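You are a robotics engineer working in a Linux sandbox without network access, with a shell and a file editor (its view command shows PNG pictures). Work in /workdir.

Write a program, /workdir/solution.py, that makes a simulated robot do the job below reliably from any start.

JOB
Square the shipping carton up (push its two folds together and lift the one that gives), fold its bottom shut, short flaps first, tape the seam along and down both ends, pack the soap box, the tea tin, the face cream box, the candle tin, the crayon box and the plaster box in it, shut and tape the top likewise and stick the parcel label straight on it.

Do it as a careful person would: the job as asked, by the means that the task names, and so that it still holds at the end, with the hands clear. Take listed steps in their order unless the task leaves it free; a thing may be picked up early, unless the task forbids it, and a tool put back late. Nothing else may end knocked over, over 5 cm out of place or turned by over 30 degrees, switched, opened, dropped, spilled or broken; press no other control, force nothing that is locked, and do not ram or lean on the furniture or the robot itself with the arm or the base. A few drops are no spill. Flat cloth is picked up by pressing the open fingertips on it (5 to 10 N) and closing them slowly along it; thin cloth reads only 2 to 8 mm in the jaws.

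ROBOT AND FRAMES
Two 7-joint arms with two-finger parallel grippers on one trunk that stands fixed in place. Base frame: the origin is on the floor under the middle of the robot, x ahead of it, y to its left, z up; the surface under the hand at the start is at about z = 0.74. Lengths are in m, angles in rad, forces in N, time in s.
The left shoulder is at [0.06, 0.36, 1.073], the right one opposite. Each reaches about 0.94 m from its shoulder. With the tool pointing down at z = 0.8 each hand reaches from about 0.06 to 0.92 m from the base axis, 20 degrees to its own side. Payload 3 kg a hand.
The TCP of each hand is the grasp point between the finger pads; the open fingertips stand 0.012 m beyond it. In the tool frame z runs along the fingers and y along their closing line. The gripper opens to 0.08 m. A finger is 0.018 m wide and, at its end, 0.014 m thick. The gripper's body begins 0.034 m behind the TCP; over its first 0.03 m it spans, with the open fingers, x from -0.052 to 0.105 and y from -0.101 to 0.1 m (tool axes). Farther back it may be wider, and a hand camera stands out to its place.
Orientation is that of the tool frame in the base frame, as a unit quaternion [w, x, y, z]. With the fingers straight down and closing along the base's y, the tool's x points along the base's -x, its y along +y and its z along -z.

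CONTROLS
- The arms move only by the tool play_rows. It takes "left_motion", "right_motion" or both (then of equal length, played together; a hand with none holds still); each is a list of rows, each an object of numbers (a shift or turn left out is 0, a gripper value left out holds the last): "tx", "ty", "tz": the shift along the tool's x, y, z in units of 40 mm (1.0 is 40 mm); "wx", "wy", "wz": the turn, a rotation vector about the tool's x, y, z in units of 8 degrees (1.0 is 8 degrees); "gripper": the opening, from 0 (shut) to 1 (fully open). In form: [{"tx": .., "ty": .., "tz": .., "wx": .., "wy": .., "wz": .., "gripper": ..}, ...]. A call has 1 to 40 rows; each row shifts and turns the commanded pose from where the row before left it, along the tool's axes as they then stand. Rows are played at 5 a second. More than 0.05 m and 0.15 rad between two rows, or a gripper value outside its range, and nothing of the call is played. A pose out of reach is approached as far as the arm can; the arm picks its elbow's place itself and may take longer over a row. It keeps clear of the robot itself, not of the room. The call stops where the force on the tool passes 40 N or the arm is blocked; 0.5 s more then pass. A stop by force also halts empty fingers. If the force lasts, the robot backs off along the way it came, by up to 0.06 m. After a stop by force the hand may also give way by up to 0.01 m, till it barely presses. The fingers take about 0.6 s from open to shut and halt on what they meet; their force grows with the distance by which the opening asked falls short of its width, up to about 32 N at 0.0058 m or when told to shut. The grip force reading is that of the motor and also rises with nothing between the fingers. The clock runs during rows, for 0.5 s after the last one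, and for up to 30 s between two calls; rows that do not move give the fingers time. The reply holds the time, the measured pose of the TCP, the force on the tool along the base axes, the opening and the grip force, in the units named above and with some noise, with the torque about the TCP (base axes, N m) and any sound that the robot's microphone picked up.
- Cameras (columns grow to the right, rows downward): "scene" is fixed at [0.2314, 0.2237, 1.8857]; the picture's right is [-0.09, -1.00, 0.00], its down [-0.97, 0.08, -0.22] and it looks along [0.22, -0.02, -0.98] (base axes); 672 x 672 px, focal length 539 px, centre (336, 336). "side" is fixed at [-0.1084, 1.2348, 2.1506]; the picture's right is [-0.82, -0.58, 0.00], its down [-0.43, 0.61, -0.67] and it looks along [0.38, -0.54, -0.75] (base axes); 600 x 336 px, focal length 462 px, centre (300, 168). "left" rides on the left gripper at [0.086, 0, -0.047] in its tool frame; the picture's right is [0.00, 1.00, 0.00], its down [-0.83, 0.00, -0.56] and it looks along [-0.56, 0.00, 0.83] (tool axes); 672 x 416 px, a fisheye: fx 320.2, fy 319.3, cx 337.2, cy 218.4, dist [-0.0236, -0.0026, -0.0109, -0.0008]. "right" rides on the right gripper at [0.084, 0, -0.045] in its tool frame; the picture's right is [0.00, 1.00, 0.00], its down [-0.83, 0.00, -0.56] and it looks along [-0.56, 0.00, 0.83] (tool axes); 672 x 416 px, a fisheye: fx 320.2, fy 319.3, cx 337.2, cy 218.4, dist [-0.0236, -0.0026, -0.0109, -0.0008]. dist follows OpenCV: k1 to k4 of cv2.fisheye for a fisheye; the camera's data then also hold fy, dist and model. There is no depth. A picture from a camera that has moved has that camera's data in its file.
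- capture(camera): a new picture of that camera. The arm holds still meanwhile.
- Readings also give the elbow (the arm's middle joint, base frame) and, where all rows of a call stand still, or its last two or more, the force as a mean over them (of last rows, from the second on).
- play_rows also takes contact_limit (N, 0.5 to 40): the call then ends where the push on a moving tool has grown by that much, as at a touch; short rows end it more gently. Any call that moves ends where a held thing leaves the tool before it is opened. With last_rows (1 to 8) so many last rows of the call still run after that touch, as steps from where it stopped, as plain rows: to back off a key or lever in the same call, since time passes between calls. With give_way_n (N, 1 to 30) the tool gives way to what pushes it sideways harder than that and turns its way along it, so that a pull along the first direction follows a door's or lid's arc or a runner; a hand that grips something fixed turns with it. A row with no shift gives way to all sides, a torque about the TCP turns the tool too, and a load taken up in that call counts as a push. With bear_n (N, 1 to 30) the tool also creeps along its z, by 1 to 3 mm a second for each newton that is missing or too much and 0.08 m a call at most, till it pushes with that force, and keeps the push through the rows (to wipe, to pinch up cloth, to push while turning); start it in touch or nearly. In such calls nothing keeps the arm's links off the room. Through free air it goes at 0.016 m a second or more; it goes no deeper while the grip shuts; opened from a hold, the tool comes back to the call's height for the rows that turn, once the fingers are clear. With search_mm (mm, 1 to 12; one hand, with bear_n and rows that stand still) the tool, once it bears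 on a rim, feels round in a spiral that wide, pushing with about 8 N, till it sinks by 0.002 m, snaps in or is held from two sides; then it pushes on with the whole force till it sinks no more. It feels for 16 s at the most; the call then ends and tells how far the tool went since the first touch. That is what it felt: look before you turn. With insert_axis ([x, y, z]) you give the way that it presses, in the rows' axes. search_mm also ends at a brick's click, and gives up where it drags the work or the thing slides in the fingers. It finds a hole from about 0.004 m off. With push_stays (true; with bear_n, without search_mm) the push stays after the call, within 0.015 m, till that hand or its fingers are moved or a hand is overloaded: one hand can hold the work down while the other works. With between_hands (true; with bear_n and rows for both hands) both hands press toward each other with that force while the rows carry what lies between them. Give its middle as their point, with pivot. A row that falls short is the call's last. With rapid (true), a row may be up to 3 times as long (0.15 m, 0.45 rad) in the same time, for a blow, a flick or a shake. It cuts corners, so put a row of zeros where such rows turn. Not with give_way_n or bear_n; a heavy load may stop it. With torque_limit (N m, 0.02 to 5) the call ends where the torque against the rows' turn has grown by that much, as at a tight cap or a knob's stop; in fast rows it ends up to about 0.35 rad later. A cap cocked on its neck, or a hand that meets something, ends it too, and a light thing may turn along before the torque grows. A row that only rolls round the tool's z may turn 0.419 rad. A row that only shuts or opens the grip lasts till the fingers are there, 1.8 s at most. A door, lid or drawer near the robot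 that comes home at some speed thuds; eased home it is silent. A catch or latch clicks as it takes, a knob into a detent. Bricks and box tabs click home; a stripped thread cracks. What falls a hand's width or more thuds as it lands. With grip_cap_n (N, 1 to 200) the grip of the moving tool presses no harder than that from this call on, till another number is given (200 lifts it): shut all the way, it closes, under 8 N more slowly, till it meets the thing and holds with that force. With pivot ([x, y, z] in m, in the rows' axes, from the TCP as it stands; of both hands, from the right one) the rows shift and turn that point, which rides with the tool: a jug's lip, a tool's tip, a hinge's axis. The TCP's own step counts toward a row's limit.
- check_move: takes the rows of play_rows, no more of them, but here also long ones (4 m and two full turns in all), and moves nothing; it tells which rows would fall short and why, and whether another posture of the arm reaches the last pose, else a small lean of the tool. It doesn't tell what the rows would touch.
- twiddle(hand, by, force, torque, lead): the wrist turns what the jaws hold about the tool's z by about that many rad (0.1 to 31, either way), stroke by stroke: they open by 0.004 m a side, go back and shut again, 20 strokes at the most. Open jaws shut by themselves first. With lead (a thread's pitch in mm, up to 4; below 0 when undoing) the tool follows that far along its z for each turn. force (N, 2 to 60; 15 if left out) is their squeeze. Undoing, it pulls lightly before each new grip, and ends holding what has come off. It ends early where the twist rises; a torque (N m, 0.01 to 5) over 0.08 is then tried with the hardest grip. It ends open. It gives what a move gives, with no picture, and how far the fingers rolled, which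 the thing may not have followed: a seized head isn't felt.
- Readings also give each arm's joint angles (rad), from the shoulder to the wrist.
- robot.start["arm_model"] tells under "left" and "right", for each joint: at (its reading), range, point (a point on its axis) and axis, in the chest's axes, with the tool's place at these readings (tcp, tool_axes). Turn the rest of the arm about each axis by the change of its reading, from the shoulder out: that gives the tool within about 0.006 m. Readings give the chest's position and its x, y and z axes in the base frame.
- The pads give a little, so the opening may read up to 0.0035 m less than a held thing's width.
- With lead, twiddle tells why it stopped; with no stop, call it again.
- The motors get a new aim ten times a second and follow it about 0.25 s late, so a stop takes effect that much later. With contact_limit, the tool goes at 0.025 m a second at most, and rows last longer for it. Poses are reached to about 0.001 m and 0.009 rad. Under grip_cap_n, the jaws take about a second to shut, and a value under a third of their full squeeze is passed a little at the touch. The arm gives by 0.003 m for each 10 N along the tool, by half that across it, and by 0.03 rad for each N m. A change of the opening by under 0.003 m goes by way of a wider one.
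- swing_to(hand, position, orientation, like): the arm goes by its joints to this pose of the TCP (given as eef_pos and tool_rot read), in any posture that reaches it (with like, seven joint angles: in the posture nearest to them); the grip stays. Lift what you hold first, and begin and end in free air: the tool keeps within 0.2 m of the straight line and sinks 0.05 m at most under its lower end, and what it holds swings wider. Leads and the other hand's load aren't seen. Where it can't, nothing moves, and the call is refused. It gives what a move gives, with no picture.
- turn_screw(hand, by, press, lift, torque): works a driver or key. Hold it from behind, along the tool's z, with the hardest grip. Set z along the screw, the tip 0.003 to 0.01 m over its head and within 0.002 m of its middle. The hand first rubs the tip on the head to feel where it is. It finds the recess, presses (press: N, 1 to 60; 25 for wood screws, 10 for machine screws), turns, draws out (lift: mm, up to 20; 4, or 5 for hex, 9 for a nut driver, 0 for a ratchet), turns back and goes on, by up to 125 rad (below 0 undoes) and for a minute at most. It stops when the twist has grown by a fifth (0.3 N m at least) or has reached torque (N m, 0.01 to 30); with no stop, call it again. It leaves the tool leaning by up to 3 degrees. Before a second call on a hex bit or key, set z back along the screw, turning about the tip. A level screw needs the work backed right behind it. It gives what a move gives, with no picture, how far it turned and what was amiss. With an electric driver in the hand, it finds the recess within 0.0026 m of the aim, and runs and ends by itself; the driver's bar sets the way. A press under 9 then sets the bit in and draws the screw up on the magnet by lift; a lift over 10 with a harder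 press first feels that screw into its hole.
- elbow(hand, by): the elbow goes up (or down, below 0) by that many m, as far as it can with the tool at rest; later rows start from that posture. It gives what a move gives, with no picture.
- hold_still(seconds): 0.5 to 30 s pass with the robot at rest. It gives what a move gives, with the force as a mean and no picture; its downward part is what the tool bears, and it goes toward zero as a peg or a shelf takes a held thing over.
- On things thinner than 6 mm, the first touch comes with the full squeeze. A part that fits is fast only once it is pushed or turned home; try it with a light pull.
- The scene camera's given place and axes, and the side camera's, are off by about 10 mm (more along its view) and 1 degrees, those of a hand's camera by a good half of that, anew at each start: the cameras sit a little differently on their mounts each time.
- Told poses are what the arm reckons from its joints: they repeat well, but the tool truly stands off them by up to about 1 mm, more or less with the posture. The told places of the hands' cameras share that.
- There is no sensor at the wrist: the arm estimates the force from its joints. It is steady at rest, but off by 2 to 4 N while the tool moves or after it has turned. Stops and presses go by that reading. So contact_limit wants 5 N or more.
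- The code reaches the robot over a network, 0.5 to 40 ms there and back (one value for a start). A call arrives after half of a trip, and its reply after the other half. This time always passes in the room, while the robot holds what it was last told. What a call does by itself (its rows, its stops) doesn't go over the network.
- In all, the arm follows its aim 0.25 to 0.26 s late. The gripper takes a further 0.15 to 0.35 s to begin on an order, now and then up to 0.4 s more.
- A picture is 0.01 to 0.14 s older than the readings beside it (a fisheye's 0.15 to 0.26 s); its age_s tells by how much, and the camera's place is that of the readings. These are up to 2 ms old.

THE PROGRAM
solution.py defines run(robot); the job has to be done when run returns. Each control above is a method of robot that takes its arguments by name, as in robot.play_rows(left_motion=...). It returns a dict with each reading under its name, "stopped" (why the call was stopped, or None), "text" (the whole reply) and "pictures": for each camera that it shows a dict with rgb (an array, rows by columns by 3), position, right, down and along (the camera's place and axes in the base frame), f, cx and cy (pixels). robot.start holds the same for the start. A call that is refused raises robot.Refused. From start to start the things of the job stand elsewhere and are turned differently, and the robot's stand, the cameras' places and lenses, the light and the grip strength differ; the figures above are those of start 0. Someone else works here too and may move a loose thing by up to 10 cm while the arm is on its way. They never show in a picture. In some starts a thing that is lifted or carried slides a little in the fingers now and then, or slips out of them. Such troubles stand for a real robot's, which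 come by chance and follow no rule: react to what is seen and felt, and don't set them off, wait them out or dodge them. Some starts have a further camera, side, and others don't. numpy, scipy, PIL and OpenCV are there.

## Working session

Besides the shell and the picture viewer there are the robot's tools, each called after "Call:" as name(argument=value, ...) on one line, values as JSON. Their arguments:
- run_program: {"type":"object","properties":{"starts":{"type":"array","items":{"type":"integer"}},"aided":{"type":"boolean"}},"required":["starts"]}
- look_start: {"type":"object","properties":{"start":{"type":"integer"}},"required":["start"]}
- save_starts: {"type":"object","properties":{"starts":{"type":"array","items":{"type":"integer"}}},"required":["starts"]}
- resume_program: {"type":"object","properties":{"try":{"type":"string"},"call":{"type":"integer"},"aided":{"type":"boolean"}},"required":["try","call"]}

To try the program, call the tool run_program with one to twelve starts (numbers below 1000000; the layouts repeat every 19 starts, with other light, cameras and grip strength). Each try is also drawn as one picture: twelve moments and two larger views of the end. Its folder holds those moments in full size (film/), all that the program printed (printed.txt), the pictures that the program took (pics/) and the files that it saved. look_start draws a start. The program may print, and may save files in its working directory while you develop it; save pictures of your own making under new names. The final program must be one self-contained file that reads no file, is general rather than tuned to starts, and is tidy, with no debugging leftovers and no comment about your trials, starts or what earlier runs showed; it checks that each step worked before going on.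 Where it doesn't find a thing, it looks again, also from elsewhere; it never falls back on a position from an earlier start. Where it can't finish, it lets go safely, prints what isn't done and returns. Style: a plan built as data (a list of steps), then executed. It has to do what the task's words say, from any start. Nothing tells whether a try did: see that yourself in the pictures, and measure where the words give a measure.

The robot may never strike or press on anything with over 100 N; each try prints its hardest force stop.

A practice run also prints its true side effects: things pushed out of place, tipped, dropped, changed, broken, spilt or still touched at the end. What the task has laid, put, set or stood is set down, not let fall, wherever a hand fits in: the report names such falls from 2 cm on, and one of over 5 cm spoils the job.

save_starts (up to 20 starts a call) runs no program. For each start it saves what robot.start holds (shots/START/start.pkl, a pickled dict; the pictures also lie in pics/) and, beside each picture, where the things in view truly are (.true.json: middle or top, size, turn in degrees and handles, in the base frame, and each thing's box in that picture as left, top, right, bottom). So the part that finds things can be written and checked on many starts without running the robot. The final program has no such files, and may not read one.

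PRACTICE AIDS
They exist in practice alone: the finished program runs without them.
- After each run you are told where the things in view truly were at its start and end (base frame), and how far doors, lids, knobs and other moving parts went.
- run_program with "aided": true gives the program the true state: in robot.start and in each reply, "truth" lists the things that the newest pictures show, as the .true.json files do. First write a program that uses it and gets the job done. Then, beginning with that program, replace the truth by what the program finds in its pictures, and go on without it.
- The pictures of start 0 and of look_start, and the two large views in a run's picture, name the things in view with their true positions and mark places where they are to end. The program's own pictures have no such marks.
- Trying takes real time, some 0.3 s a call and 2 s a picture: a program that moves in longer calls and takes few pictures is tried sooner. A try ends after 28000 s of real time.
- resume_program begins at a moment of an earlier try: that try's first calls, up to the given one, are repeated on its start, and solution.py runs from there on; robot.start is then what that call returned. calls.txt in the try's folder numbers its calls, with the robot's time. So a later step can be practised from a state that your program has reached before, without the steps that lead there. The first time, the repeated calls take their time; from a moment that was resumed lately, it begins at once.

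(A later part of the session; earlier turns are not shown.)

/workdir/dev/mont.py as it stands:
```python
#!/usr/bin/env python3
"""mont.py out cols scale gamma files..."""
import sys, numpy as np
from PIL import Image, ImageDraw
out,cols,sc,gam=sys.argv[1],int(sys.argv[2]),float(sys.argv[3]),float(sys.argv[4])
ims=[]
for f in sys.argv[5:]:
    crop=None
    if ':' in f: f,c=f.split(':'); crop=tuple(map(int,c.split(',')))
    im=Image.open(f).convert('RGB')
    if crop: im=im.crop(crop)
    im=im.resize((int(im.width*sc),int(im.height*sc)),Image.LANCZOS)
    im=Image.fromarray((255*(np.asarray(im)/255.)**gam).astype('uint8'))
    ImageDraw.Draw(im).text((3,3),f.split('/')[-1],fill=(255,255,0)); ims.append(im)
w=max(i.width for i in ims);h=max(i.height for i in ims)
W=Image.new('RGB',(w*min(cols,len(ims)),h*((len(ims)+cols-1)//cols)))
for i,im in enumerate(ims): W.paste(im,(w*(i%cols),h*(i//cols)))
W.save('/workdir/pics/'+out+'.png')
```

```bash
cd /workdir; sed -n 790,1050p src/h_job.py
```

```text
                    + 20 * max(0.008 - self.finger_room(item._replace(place=pose(by) @ item.place), others).max(), 0)
                    + 20 * max(self.table[0, 3] + 0.05 - top[0] - by[0], 0))

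        by = min(shifts(0.015, 0.03, 0.05), key=cost)
        tools = [fingertip(top - 0.008 * unit(by), turn(Z, yaw) @ DOWN) for yaw in range(0, 360, 30)]
        over, tool, _ = rig.easiest("left", [[lifted(tool, 0.05), tool, pose(by) @ tool] for tool in tools])
        rig.reach(left=[over, tool], jaws={"left": 0})
        rig.bear("left", tool, 6)
        rig.go(left=pose(by) @ rig.aim["left"], contact_limit=14)
        rig.rise("left")
        return self.see_item(item)

    def see_item(self, item):
        """Looks for an item from over the place where it was."""
        self.rig.reach(self.best_grip(self.items[item.name]), self.watch("right", 0.46),
                       jaws={"left": item.size[1] + 0.014})
        return find_item([item], self.eyes.snap("left"), **table_area(self.table)) or self.seek_item(item)

    def seek_item(self, item):
        """Looks all over the table for an item that may have fallen, and then from close by."""
        rig, area = self.rig, table_area(self.table)
        views = self.eyes.corrected(self.look_round(vec(0, 0.05, 0.06)))
        found = find_item(item.restings(), views, **area)
        if found is None:
            raise Trouble(f"the {item.name} is not to be seen")
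        for bearings in ((0, 20, -20, 50), (-70, -50, -90, -120)):
            rig.reach(left=self.vantage("left", found.place[:3, 3], bearings, (65, 78), (0.26, 0.32)))
            views += self.eyes.snap("left")
        return find_item(item.restings(), views[-2:], **around(found.place, 0.12)) or found

    def pick(self, item):
        """Lifts the item; returns how high over its foot it is held."""
        rig, place, (length, width, height) = self.rig, item.place, item.size
        over, grip = self.best_grip(item)

        def lower(jaws=None):
            rig.reach(left=[lifted(grip, 0.045), grip], jaws=jaws)
            rig.go(left=grip, contact_limit=8)

        lower({"left": width + 0.014})
        there = unmoved(item, self.eyes.snap("left"), rig.room["items"])
        hidden = self.tries[item.name] > 3  # if it still does not show, the fingers have to tell
        if apart(rig.tool("left"), grip)[0] > 0.004 or not (there or hidden):
            raise Trouble(f"the {item.name} is not between the fingers")
        if abs(rig.jaws("left", 0) - width) > 0.008:
            raise Trouble(f"the {item.name} is not in the hand")
        spare = np.maximum(vec(length, 0, height) / 2 - 0.024, 0)
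        rig.load["left"] = placed(inv(grip) @ lifted(place, height / 2), np.array(beads(-spare, spare, 0.03)))
        self.put_down["left"] = lambda: rig.opening("left") > 0.01 and lower()
        rig.go(left=over)
        return grip[2, 3] - place[2, 3]

    def inside(self, item, *stations):
        return [self.carton.frame @ item_pose(item, *station) for station in stations]

    def stow(self, item):
        """Takes the item and stands it in the carton, by feel; all the way by feel, once anything has fallen in."""
        rig, held = self.rig, self.pick(item)
        over = (0, max(0.19, held + 0.15))
        rig.reach(left=self.inside(item, over, (0.026, 0.04, 12), (-0.019, 0.04, -5)))
        self.locate_carton("right")
        if rig.opening("left") < 0.01:
            raise Trouble(f"the {item.name} has slipped out")
        down = self.inside(item, over, (0, held + 0.085), (0, held + 0.04), (0.026, held + 0.026, 12),
                           (0.026, held - 0.005, 12))
        briskly = 2 if self.jumbled else 4
        rig.go(left=down[:briskly], speed=0.15)
        rig.go(left=down[briskly:], contact_limit=8)
        on_floor = rig.opening("left") > 0.01 and rig.tool("left")[2, 3] < FLOOR + held + 0.012
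        self.release("left", item.size[1] + 0.012)
        self.jumbled |= not on_floor
        if on_floor and item.row:
            self.push_home(item)
        else:
            rig.rise("left", by=0.025)
        rig.go(left=self.inside(item, (0, 0.19)))

    def push_home(self, item):
        """Pushes the item on to its end of the carton, by opening the fingers behind it."""
        rig, height = self.rig, item.size[2]
        high, low = height + 0.024, min(height, max(height - 0.026, 0.03))
        rig.go(left=self.inside(item, (0.02, high, 10)), speed=0.1)
        rig.go(left=self.inside(item, (-0.019, high, -5)), speed=0.05, jaws={"left": 0})
        if rig.go(left=self.inside(item, (-0.019, low, -5), (0.008, low)), contact_limit=12):
            rig.jaws("left", OPEN)
        else:
            self.jumbled = True
        rig.go(left=self.inside(item, (0, high)), jaws={"left": 0.06})

    def lies_inside(self, item):
        self.rig.reach(self.inside(item, (0, 0.19)), self.watch("right", 0.46))
        return share_inside(item, self.eyes.snap("left"), self.carton) > 0.2

    def pack(self, item):
        again = self.tries[item.name] > 0
        self.tries[item.name] += 1
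        if again and self.lies_inside(item):
            self.jumbled = True
        else:
            item = self.free_item(self.seek_item(item)) if again else self.see_item(item)
            self.rig.reach(right=self.watch("right", 0.46))
            self.stow(item)
            if not self.lies_inside(item):
                raise Trouble(f"the {item.name} is not seen in the carton")
        del self.items[item.name]

    # ------------------------------------------------------------------------ labelling

    def label_place(self):
        return self.carton.frame @ LABEL_PLACE

    def seen_label(self, views, raised=False):
        place = self.label_place()
        return find_label(views, place[2, 3], raised, **around(place, 0.14))

    def take_label(self):
        """Peels the label off the feeder by the end that stands out."""
        rig, self.carton_home = self.rig, None
        if "right" in self.put_down:
            return
        rig.reach(self.watch("left"), look_pose(self.label[:3, 3], -45, 64, 0.22), jaws={"right": LABEL_JAWS})
        self.label = self.locate("label", lambda views: find_label(views, **around(self.label, 0.2)),
                                 self.label, "right")
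        rig.room["feeder"], self.pinch = feeder_boxes(self.label), LABEL_PINCH
        over, before, under, grip, *peeled = self.label @ LABEL_SCOOP
        rig.reach(right=[over, before, under, grip])
        rig.go(right=before)
        rig.go(right=[under, under, under, grip], speed=0.05)
        for opening in (0.005, 0):
            rig.jaws("right", opening)
        rig.load["right"] = np.array(beads((0, 0, 0.03), (0, 0, 0.09), 0.04))
        self.put_down["right"] = lambda: self.lower_label(self.label)
        rig.go(right=peeled, speed=0.06)

    def lower_label(self, place):
        """Lowers the label till all of it lies on the place but the end that is held."""
        over, low = (lifted(place @ self.pinch, z) for z in (0.13, LABEL_RAISED))
        self.rig.reach(right=[over, low])
        self.rig.go(right=low, speed=0.08)

    def offer_label(self):
        """Tries the label on the carton, to see how it lies in the fingers."""
        rig = self.rig
        rig.reach(left=self.watch("left"))
        self.locate_carton("left")
        place = self.label_place()
        self.lower_label(place)
        for bearing, slope in ((-105, 58), (-120, 68), (-90, 50)):
            rig.reach(left=look_pose(place[:3, 3], yaw_of(place) + bearing, slope, 0.27))
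            label = self.seen_label(self.eyes.snap("left"), raised=True)
            if label is not None:
                break
        else:
            self.release("right", LABEL_JAWS)
            raise Trouble("the label is not in the fingers")
        self.tries["label"] += 1
        if self.tries["label"] < 3 and np.greater(apart(label, place), (0.025, 3.5)).any():
            self.pinch = inv(label) @ place @ self.pinch
            raise Trouble("the label lies askew")

    def lay_label(self):
        """The left hand pins the label's far end on the carton before the right one lets go."""
        rig, place = self.rig, self.label_place()
        if "right" in self.put_down:
            pin = place @ fingertip((0.042, 0, 0), turn(Y, 25) @ axes(-Z, X), x=FINGER_WIDTH / 2)
            rig.reach(left=[lifted(pin, 0.06), pin], jaws={"left": 0.02})
            rig.bear("left", pin, 6)
            self.release("right", 0.016)
        rig.retreat(right=[place @ shift(*by) @ self.pinch for by in ((-0.03, 0, 0.03), (-0.06, -0.06, 0.08))],
                    speed=0.06)

    def press_label(self):
        """Smooths the label from its middle outward, by opening the fingers on it."""
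        rig = self.rig
        rig.reach(right=self.watch("right", 0.42))
        for y in (0, -0.025, 0.025):
            spot = self.label_place() @ fingertip((0, y, 0), axes(-Z, Y))
            rig.rise("left", by=0.02, jaws={"left": 0})
            rig.reach(left=[lifted(spot, 0.015), spot])
            rig.bear("left", spot, 8)
            rig.jaws("left", OPEN)
        rig.rise("left")

    def check_label(self):
        label = inv(self.see_carton().frame) @ self.locate("label", self.seen_label, self.label_place(), *HANDS)
        if abs(wrap(yaw_of(label), 180)) > 6 or abs(label[1, 3]) > (WIDTH - LABEL_WIDTH) / 2 + 2 * CARD:
            self.flaws.append("get the label straight on the top")


# ---------------------------------------------------------------------------- the plan

# After a trouble the work goes on from so many steps back; the hand named in keeps holds on meanwhile.
Step = namedtuple("Step", "title action arguments back keeps", defaults=[(), 0, None])
TRIES = 6


def shutting(part, depth):
    return [Step(f"fold the {part}'s short flaps", Job.fold_short, (depth,)),
            Step(f"fold the {part}'s long flaps", Job.fold_long),
            Step(f"see that the {part} is shut", Job.see_seam, back=1),
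            Step("take the tape gun", Job.take_gun, back=1, keeps="left"),
            Step(f"start the tape on the {part}'s far end", Job.start_tape, back=2, keeps="left"),
            Step(f"tape the {part}'s seam and near end", Job.run_tape),
            Step("put the tape gun back", Job.return_gun, keeps="right"),
            Step(f"check the {part}'s tape", Job.check_tape, (part,), back=6)]


PLAN = [
    Step("find the things", Job.survey),
    Step("make room for taping", Job.nudge_leaflet),
    Step("make room round the flat carton", Job.lay_out),
    Step("square the carton up", Job.square, back=1),
    Step("turn its bottom up", Job.upturn),
    Step("bring it into the tape gun's reach", Job.bring),
    *shutting("bottom", 128),
    Step("turn the carton upright", Job.turn_upright),
    Step("bring it into the tape gun's reach", Job.bring),
    Step("spread the top's short flaps", Job.spread, (SHORT,)),
    Step("spread the top's long flaps", Job.spread, (LONG,)),
    *(Step(f"pack the {item.name}", Job.pack, (item,)) for item in ITEMS),
    Step("set the top's short flaps upright", Job.gather, (SHORT, 30)),
    Step("set the top's long flaps upright", Job.gather, (LONG, 0)),
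    *shutting("top", 120),
    Step("take the label", Job.take_label, keeps="right"),
    Step("hold it straight over the carton", Job.offer_label, back=1, keeps="right"),
    Step("lay it on the carton", Job.lay_label, keeps="right"),
    Step("press the label down", Job.press_label),
    Step("check the label", Job.check_label),
]


def execute(job, plan, at=0):
    """Works through the plan; returns the steps that are left undone."""
    troubles, failed = Counter(), None
    while at < len(plan):
        step = plan[at]
        try:
            if failed:
                job.recover(failed.keeps)
                failed = None
            step.action(job, *step.arguments)
            at += 1
        except (Trouble, job.rig.robot.Refused) as trouble:
            print(f"Trouble in the step '{step.title}': {trouble}")
            troubles[at] += 1
            if troubles[at] == TRIES:
                break
            if not failed:
                failed, at = step, at - step.back
    return plan[at:]


def run(robot):
    job = Job(robot)
    undone = [step.title for step in execute(job, PLAN)]
    if undone:
        for hand in HANDS:
            with suppress(Trouble, robot.Refused):
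                job.let_go(hand)
    undone = job.flaws + undone
    print("Not done: " + "; ".join(undone) if undone else "The parcel is packed, taped and labelled.")
```

```bash
cd /workdir; ls runs/078_start1010/ runs/078_start1010/film; ls runs/078_start1010/pics | tail -40; tail -150 runs/078_start1010/calls.txt | cut -c1-150 | head -5
```

```text
runs/078_start1010/:
calls.txt
film
film.png
pics
printed.txt
solution.py

runs/078_start1010/film:
00_0s.png
01_45s.png
02_86s.png
03_115s.png
04_183s.png
05_230s.png
06_323s.png
07_400s.png
08_552s.png
09_682s.png
10_892s.png
11_970s.png
514_left.json
514_left.png
515_right.json
515_right.png
518_left.json
518_left.png
519_right.json
519_right.png
524_left.json
524_left.png
525_right.json
525_right.png
542_right.json
542_right.png
545_right.json
545_right.png
579_right.json
579_right.png
582_left.json
582_left.png
583_right.json
583_right.png
587_left.json
587_left.png
588_right.json
588_right.png
591_right.json
591_right.png
600_left.json
600_left.png
607_left.json
607_left.png
637_left.json
637_left.png
638_right.json
638_right.png
640_left.json
640_left.png
641_right.json
641_right.png
442 719.6 s play_rows
443 725.8 s play_rows
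444 726.5 s play_rows
445 727.4 s play_rows
446 728.5 s play_rows
```

```bash
cd /workdir; P=runs/078_start1010/pics; python3 dev/mont.py m 3 1 1 $P/514_left.png $P/515_right.png $P/518_left.png $P/519_right.png $P/582_left.png $P/583_right.png $P/587_left.png $P/588_right.png $P/637_left.png; cat src/d_find.py | sed -n 200,273p
```

```text
    carton, _ = max((fit_carton(views, start, (0.012, 0.012, 4, 8), 0.012, (1, 0.4))
                     for start, _ in sorted(rough, key=quality_of)[-3:]), key=quality_of)
    if carton.frame[2, 2] > 0.5:
        carton = fit_flaps(views, carton)
    return fit_carton(views, carton, (0.004, 0.004, 1.5, 2), 0.008, (1, 0.35, 0.12))


def find_carton(views, *guesses):
    return max((None, 0.33), *(search_carton(views, guess) for guess in guesses), key=quality_of)[0]


def tape_contrast(views, carton, x, z, outward):
    """How much warmer in colour a spot of the carton's middle line is, on both sides of it, than the card."""
    points = apply(carton.frame, [(x, y, z) for y in (-0.006, 0.006, -0.065, -0.055, 0.055, 0.065)])
    warmths = [sample(cv2.blur(view.light, (3, 3)), view.pixels(points)) @ (2, -1, -1) for view in views
               if view.sees(points).all() and unit(view.eye - points[0]) @ carton.frame[:3, :3] @ outward > 0.1]
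    return max((min(warmth[:2]) - np.median(warmth[2:]) for warmth in warmths), default=np.nan)


def untaped(views, carton):
    """The names of the parts of the upper seam that are seen to be bare."""
    end = LENGTH / 2 + CARD
    parts = {"seam": [(x, CARD / 2, Z) for x in sweep(-0.11, 0.11, 0.02)],
             "near end": [(-end, z, -X) for z in sweep(-0.01, -0.026, 0.004)],
             "far end": [(end, z, X) for z in sweep(-0.01, -0.026, 0.004)]}
    return [name for name, spots in parts.items()
            if sum(tape_contrast(views, carton, *spot) < 0.15 for spot in spots) > 1]


def item_edges(item):
    a, b, height = vec(*item.size) * (0.5, 0.5, 1)
    if item.shape == "lying tin":
        return np.concatenate([outline(apply(turn(X, 90), disc(vec(0, a, z), a))) for z in (-b, b)])
    foot = disc(vec(0, 0, 0), a) if item.shape == "tin" else oblong(-a, -b, a, b)
    uprights = [line(corner, corner + height * Z) for corner in foot if item.shape == "box"]
    return np.concatenate([outline(foot), outline(foot + height * Z), *uprights])


def fit_item(item, views, place, reach=0.01, neighbours=()):
    half = vec(*item.size) / 2
    core = half * {"box": 1, "tin": (0.8, 0.8, 1), "lying tin": (0.8, 1, 0.8)}[item.shape]
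    solids = [Box(shift(z=half[2]), -core, core), *(Box(inv(place) @ n.frame, -n.half, n.half) for n in neighbours)]
    place, quality = fit_frame(views, place, item_edges(item), solids, reach, 10)
    return item._replace(place=place), quality


def unmoved(item, views, neighbours):
    """True if the item's edges fit its place, and no place nearby much better."""
    here, nearby = (fit_item(item, views, item.place, reach, neighbours) for reach in (0.003, 0.02))
    if apart(nearby[0].place, item.place)[0] < 0.007:
        return quality_of(nearby) > 0.25
    return quality_of(here) > max(0.85 * quality_of(nearby), 0.3)


def find_item(restings, views, **area):
    """The item in its place: on the patch of its colour, and on the side, that its edges fit best."""
    fits = [(None, 0.4)]
    for item in restings:
        length, width, height = item.size
        top = TopView(views, TRAY_FLOOR + height / 2, cell=0.002, **area)
        mask = cv2.morphologyEx(np.uint8(top.colour(item.colour) > 0.5), cv2.MORPH_CLOSE, np.ones((3, 3)))
        for contour in cv2.findContours(mask, cv2.RETR_EXTERNAL, cv2.CHAIN_APPROX_SIMPLE)[0]:
            hull = cv2.moments(cv2.convexHull(contour))
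            if 0.45 * length * width < hull["m00"] * top.cell ** 2 < 3.5 * math.prod(sorted(item.size)[1:]):
                x, y = area["low"] + vec(hull["m10"], hull["m01"]) / hull["m00"] * top.cell
                fits += [fit_item(item, views, level(x, y, TRAY_FLOOR, yaw)) for yaw in range(0, item.turns().step, 18)]
    return max(fits, key=quality_of)[0]


def share_inside(item, views, carton):
    """How much of the item's colour shows inside the carton, as a share of the item's top."""
    top = TopView(views, FLOOR + item.size[2], cell=0.002, **around(carton.frame, 0.16))
    inside = (np.abs(apply(inv(carton.frame), top.points)[..., :2]) < (LENGTH / 2, WIDTH / 2)).all(-1)
    return top.colour(item.colour)[inside].sum() * top.cell ** 2 / (item.size[0] * item.size[1])
```

View /workdir/pics/m.png

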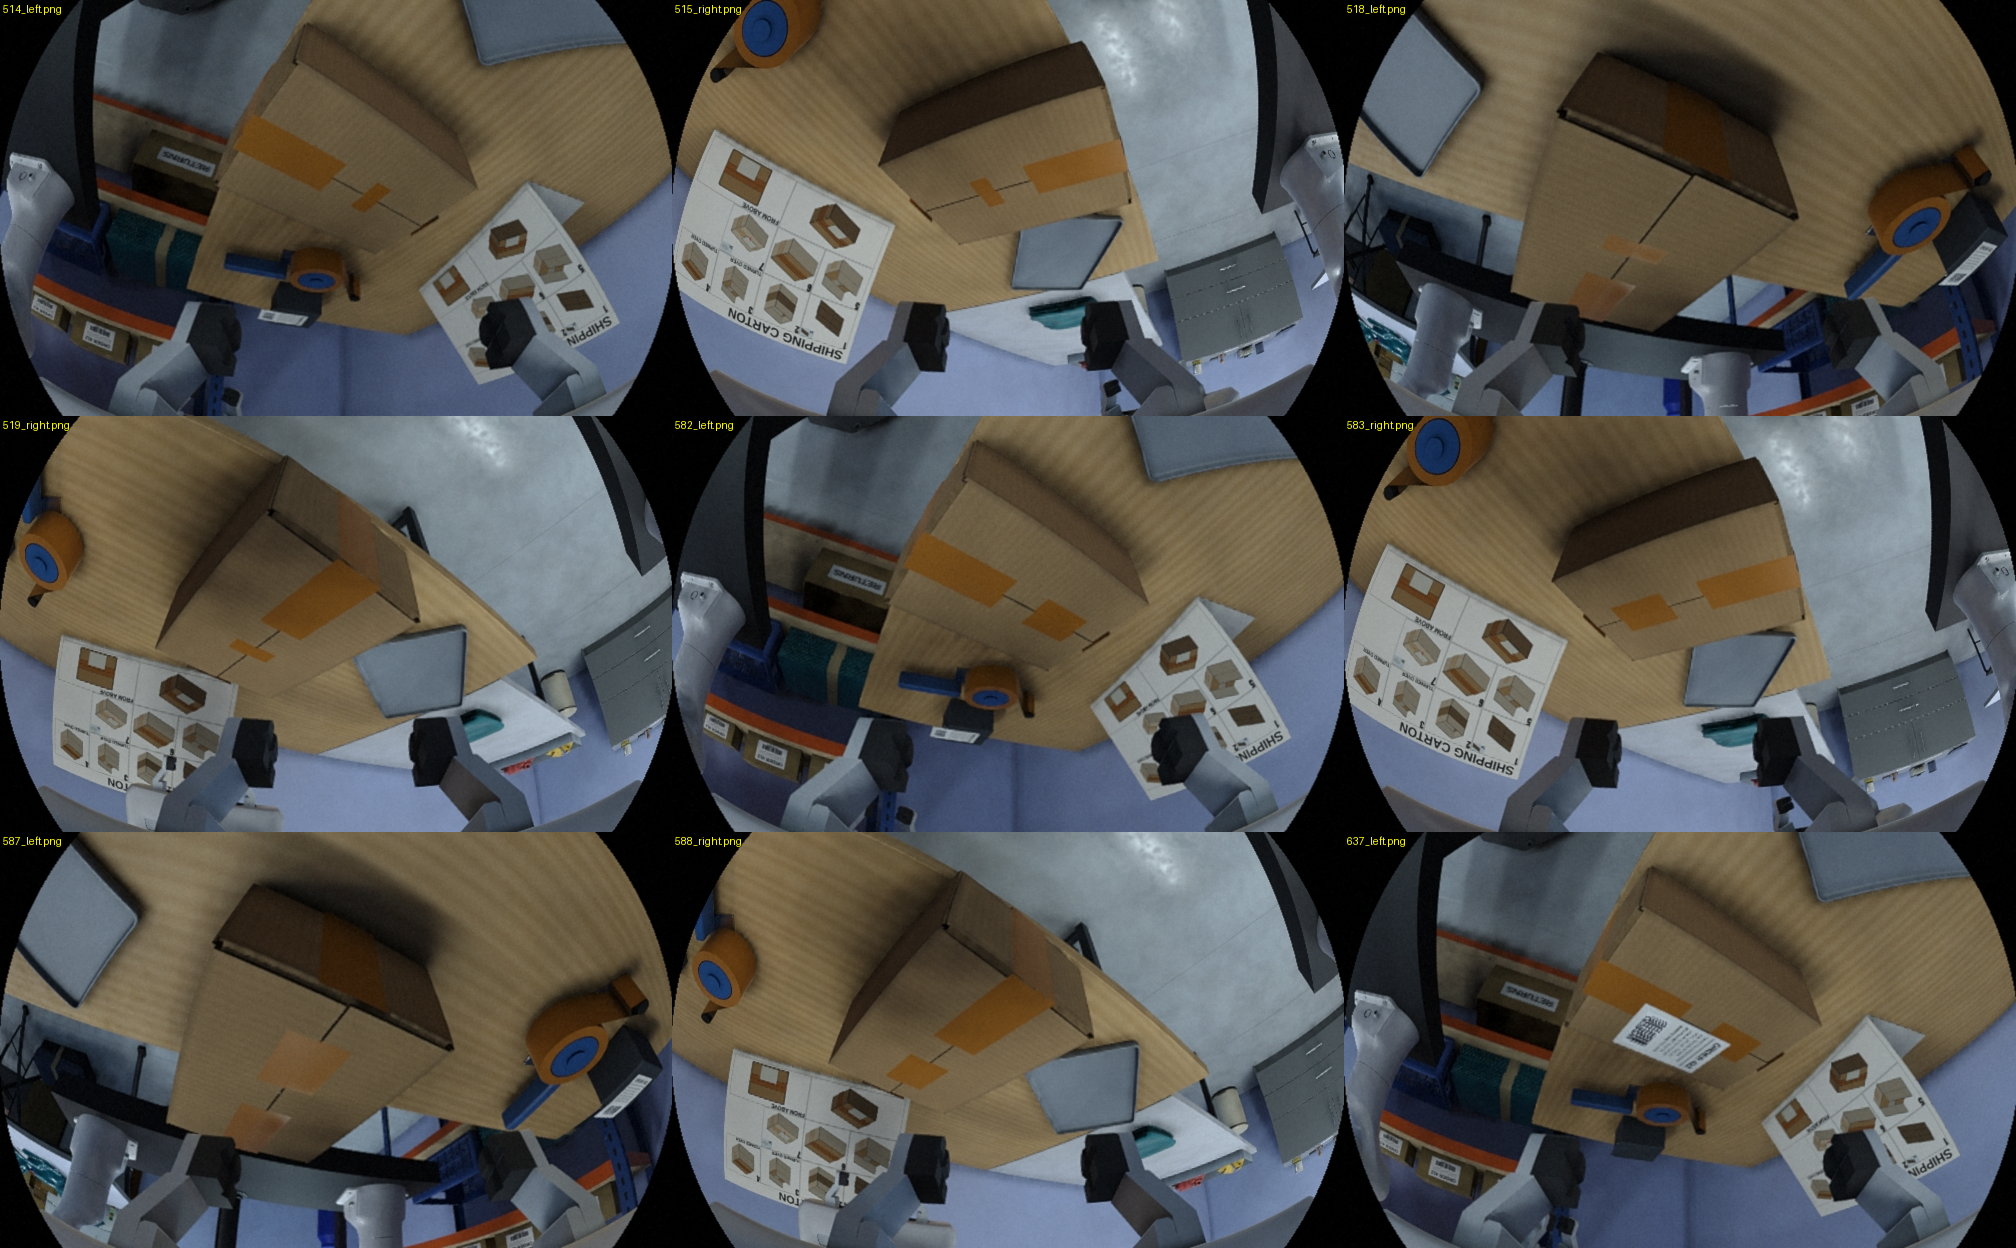

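```bash
cd /workdir; F=""; for s in 1007 1008 1009 1010 1011 1012 1013 1014; do f=$(ls runs/078_start$s/pics/*_right.png | sort -t/ -k4 -n | tail -1); F="$F $f"; done; echo $F; python3 dev/mont.py m 3 1 1 $F; cat src/g_poses.py
```

```text
runs/078_start1007/pics/876_right.png runs/078_start1008/pics/579_right.png runs/078_start1009/pics/602_right.png runs/078_start1010/pics/641_right.png runs/078_start1011/pics/576_right.png runs/078_start1012/pics/694_right.png runs/078_start1013/pics/557_right.png runs/078_start1014/pics/555_right.png


# ---------------------------------------------------------------------------- the hands' poses
# Each is given in the frame of the thing worked on; side is -1 or 1 along the axis in question.


def fingertip(point, facing, x=0.0, y=0.0):
    """The pose that has the spot (x, y) of the plane through the fingertips' ends at point."""
    return pose(point) @ facing @ shift(-x, -y, -TIP)


def drag_pose(hand, flat, slant):
    """In the base frame: a hand with its fingertips on the flat carton, on a line that slants to its length.

    It leans to its own side, the more so if the other hand is ahead of it or behind it; the left
    one also leans away from a shoulder that is near, and the right one toward one that is far.
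    """
    own, row = own_side(hand), flat @ shift(0.07) @ turn(Z, slant)
    point = apply(row, (-0.105, 0, 0.011) if hand == "left" else (0.105, 0, FLAT_TOP))
    outward = np.interp(point[0], (0.40, 0.52, 0.62, 0.74), (20, 0, 0, 0) if hand == "left" else (0, 0, 0, -15))
    facing = turn(Y, outward) @ turn(X, -(15 + 10 * row[0, 0] ** 2) * own) @ axes(-Z, own * Y)
    return fingertip(point, facing, x=FINGER_WIDTH / 2, y=own * FINGER)


def stop_pose(press):
    """The left hand, with the edges of its fingertips against the lower layer of the left fold."""
    return fingertip((press - LENGTH / 2, 0, 0.0028), turn(Y, -10) @ DOWN, x=-FINGER_WIDTH / 2)


def drift(angle):
    """How far the left hand's body has shifted the carton, once the left wall has risen against it."""
    return np.interp(angle, (55, 90), (0, 0.021))


def raise_pose(angle, under=None, press=None):
    """The right hand, when the short walls stand at angle.

    The outer finger pushes and lifts the right fold, with its tip this far under the crease;
    the inner fingertip bears on the top once that is over 0.0104.
    """
    if under is None:
        under = np.interp(angle, (20, 80, 92), (0.007, 0.0104, 0.0135))
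    if press is None:
        press = np.interp(angle, (2, 8, 20, 40, 88, 100), (0.004, 0.011, 0.009, 0.005, 0.005, 0.002))
    beyond = max(CARD * sin(angle) - 0.001, 0) * (under > CARD) - under * min(cos(angle), 0) / sin(angle)
    point = (LENGTH / 2 + drift(angle) + WIDTH * cos(angle) + beyond - press, 0, CARD + WIDTH * sin(angle) - under)
    return fingertip(point, turn(Y, 10) @ axes(-Z, -Y), y=-OPEN / 2)


def squeeze_pose(side, half, swing):
    """Open fingertips on a wall; both hands swing about the x axis to tumble the carton."""
    facing = turn(X, swing) @ turn(Y, 40 * side) @ axes(-Z, side * X)
    return fingertip(side * half * X, facing, x=-FINGER_WIDTH / 2)


def flap_point(flaps, side, angle, radius, outside=0.0):
    """A point on the middle line of a flap that is folded inward by angle."""
    out = side * flaps.out
    return (out * (flaps.hinge - radius * sin(angle) + outside * cos(angle))
            + Z * (flaps.height + radius * cos(angle) + outside * sin(angle)))


def nudge_point(flaps, side, angle, radius):
    """Where the tip of an upright finger is that holds a flap at angle from outside."""
    if angle >= 0:
        return flap_point(flaps, side, angle, radius, CARD / 2)
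    return flap_point(flaps, side, angle, flaps.length, CARD / 2) - (flaps.length - radius) * Z


def bend_pose(hand, flaps, side, angle, inward):
    """An open hand whose inner finger folds a flap inward, or draws it outward.

    At a short flap it leans to its own side, and turns its camera clear of the long flap there.
    """
    own = own_side(hand)
    facing = turn(X, -18 * own) @ turn(Z, -8 * own * side) @ axes(-Z, own * Y) if flaps is SHORT else DOWN
    if inward:
        point = nudge_point(flaps, side, angle, np.interp(angle, (0, 60, 90, 135), (0.058, 0.04, 0.032, 0.036)))
        finger = OPEN / 2 + np.interp(angle, (85, 100), (FINGER, 0))
    else:
        point, finger = flap_point(flaps, side, angle, 0.055, -CARD / 2), OPEN / 2
    return fingertip(point + 0.045 * X * (flaps is LONG), facing,
                     y=-side * math.copysign(finger, facing[:3, 1] @ flaps.out))


def pin_pose():
    """The left hand, leaning away, with a finger on the end of each short flap."""
    return fingertip((0, -0.01, -0.002), turn(X, -35) @ axes(-Z, -Y), x=-FINGER_WIDTH / 2)


def push_pose(angle):
    """The shut right hand, leaning, on the edge and at last on the face of the right long flap."""
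    lower = -0.005 if angle <= 45 else 0.0145
    return fingertip(flap_point(LONG, -1, angle, 0.079 - lower, CARD / 2) + 0.078 * X,
                     turn(X, 45 - 0.6 * min(angle, 0)) @ axes(-Z, X), y=lower) @ turn(Z, 30)


def hold_pose(angle):
    """The open left hand folds the left long flap with one finger, and ends with one on each flap."""
    finger = np.interp(angle, (75, 90), (0.03, 0.03 + FINGER / 2))
    radius = np.interp(angle, (0, 60), (0.062, 0.05))
    along, lean = (np.interp(angle, (30, 80), ends) for ends in ((-0.04, -0.052), (18, 0)))
    return fingertip(nudge_point(LONG, 1, angle, radius) + along * X, turn(Y, lean) @ DOWN, -FINGER_WIDTH / 2, finger)


def brace_pose():
    """The left hand, leaning away, on the far flap beside the tape's track."""
    return fingertip((0, 0.072, CARD / 2), turn(X, -40) @ axes(-Z, Y), x=FINGER_WIDTH / 2)


GUN_GRIP = shift(0.04, 0, -0.015) @ DOWN
GUN_SHAPE = np.array(beads((-0.045, 0, 0), (0.06, 0, 0), 0.02) + beads((0.18, -0.01, 0), ROLLER, 0.026)
                     + [(*point, 0.028) for point in disc(ROLL * (1, 1, 0), 0.03)[::6]])
GUN_STRAIGHT = placed(inv(GUN_GRIP), GUN_SHAPE)
GUN_SAGGING = np.concatenate([GUN_STRAIGHT, placed(turn(Y, 28), GUN_STRAIGHT)])


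def gun_pose(x, z, lean, wring=0):
    """The right hand when the gun's roller is at (x, 0, z) and it leans toward -x, the way it runs.

    Wringing the hand further than the gun can follow presses the roller on a wall.
    """
    return shift(x, 0, z) @ turn(Y, -lean) @ axes(-Y, -Z) @ pose(-ROLLER) @ GUN_GRIP @ turn(Z, -wring)


def gun_track(*stations):
    return np.array([gun_pose(*station) for station in stations])


# Swinging the gun's side against the right wall undoes any sag in the fingers.
GUN_STRAIGHTEN = np.array([shift(y=-WIDTH / 2 - CARD - 0.029 - gap) @ gun_pose(x, z, -12) @ turn(Y, -swing)
                           for gap, x, z, swing in ((0.015, 0.08, 0.03, 36), (0.015, 0.08, -0.025, 36),
                                                    (0.008, 0.08, -0.025, 4), (0.002, 0.08, -0.025, 0),
                                                    (0.012, 0.08, -0.025, 0), (0.012, 0.155, -0.025, 0))])
TAPE_APPROACH = gun_track((0.155, -0.028, -20), (0.142, -0.053, -34))
TAPE_CLIMB = gun_track((0.134, -0.053, -35, -6), (0.134, -0.015, -30, -7), (0.134, -0.002, -12, -6),
                       (0.132, 0.009, 0, -2), (0.126, 0.017, 0), (0.115, 0.018, 0))
TAPE_TOUCH, TAPE_ONSET = gun_track((0.115, 0.0137, 0), (0.097, 0.0105, 0))
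TAPE_FAR_HALF = gun_track((0.08, 0.0105, -8), (0.05, 0.0105, -17), (0.02, 0.0105, -25))
TAPE_NEAR_HALF = gun_track(*((0.02 - 0.147 * k, 0.010, 72 * k - 25) for k in sweep(0.08, 1, 0.08)))
TAPE_DESCENT = gun_track((-0.139, 0.004, 49), (-0.142, -0.008, 53), (-0.138, -0.016, 55, 1), (-0.135, -0.022, 55, 4),
                         (-0.135, -0.036, 55, 9), (-0.135, -0.056, 55, 13))
TAPE_CUT = gun_track((-0.135, -0.056, 45, 13), (-0.138, -0.053, 37, 13), (-0.140, -0.050, 32, 13))
TAPE_CUT_HARDER = gun_track((-0.137, -0.050, 27, 15), (-0.133, -0.054, 22, 15), (-0.128, -0.060, 22, 15))
TAPE_LEAVE = gun_track((-0.16, -0.05, 32, 9), (-0.165, 0.04, 22, 6))
TAPE_TRACK = np.concatenate([GUN_STRAIGHTEN, TAPE_APPROACH, TAPE_CLIMB, TAPE_FAR_HALF, TAPE_NEAR_HALF,
                             TAPE_DESCENT, TAPE_CUT, TAPE_LEAVE])


def rescue(gun, home, lean, spin):
    """The right hand's paths that take a fallen gun up and lay it at home, and its shape in the tool's frame.

    Held lightly by its end, the gun swings down in the fingers, and can be laid over on either face.
    """
    flip = 180 * (gun[2, 2] < 0)
    grip = gun @ shift(-0.04) @ turn(X, flip) @ turn(Y, -lean) @ DOWN @ turn(Z, spin)
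    stations = [(0.19, 0.34), (0.19, 0.293), *((0.155 - 0.294 * cos(a), 0.294 * sin(a)) for a in sweep(90, 35, 11)),
                (-0.04, 0.05), (-0.04, 0.028)]
    return ([grip @ shift(z=-0.06), grip, level(*grip[:3, 3] + 0.31 * Z, yaw_of(gun) + spin) @ DOWN],
            [home @ shift(x, 0, z + TABLE - GUN_HEIGHT) @ turn(Y, -100 * z) @ DOWN @ turn(Z, spin + flip)
             for x, z in stations],
            placed(turn(Z, spin + flip) @ turn(Y, -90) @ shift(0.04), GUN_SHAPE))


def scoop_pose(x, z, opening=0.0):
    """The right hand at the label's near end, with the tip of its lower finger's pad at (x, 0, z)."""
    return fingertip((x, 0, z), turn(Y, 50) @ axes(X, Y), y=-opening / 2)


# The lower finger lifts the label's end, so that the jaws shut clear of the feeder's lip.
LABEL_JAWS, LABEL_RAISED = 0.03, 0.016
LABEL_SCOOP = np.array([scoop_pose(x, z, LABEL_JAWS) for x, z in (
    (-0.09, 0.05), (-0.09, -0.011), (-0.051, -0.012), (-0.046, 0.004), (-0.11, 0.07), (-0.11, 0.13))])
LABEL_PINCH, LABEL_PLACE = scoop_pose(-0.038, 0.003), shift(0, -0.043, CARD / 2)


def look_pose(target, bearing, slope, distance):
    """The hand whose camera faces along bearing and slope, and has the target above its fingers."""
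    facing = turn(Z, bearing) @ turn(Y, slope - 64) @ DOWN
    eye = target - distance * vec(cos(bearing) * cos(slope), sin(bearing) * cos(slope), -sin(slope))
    return pose(eye) @ facing @ shift(-0.085, 0, 0.046)


def item_pose(item, x, z, lean=0):
    """The left hand over an item's line in the carton: x and lean toward its end, z above the floor.

    The hand fills the carton's length, so it keeps near the middle, and is pitched so that its
    camera clears the left wall.
    """
    across, pitch = (0.030, 26) if item.side > 0 else (-0.029, -3)
    return (shift(x * item.row, across, FLOOR - UPRIGHT_RIM + z) @ turn(Y, -lean * item.row)
            @ turn(X, pitch) @ axes(-Z, Y))
```

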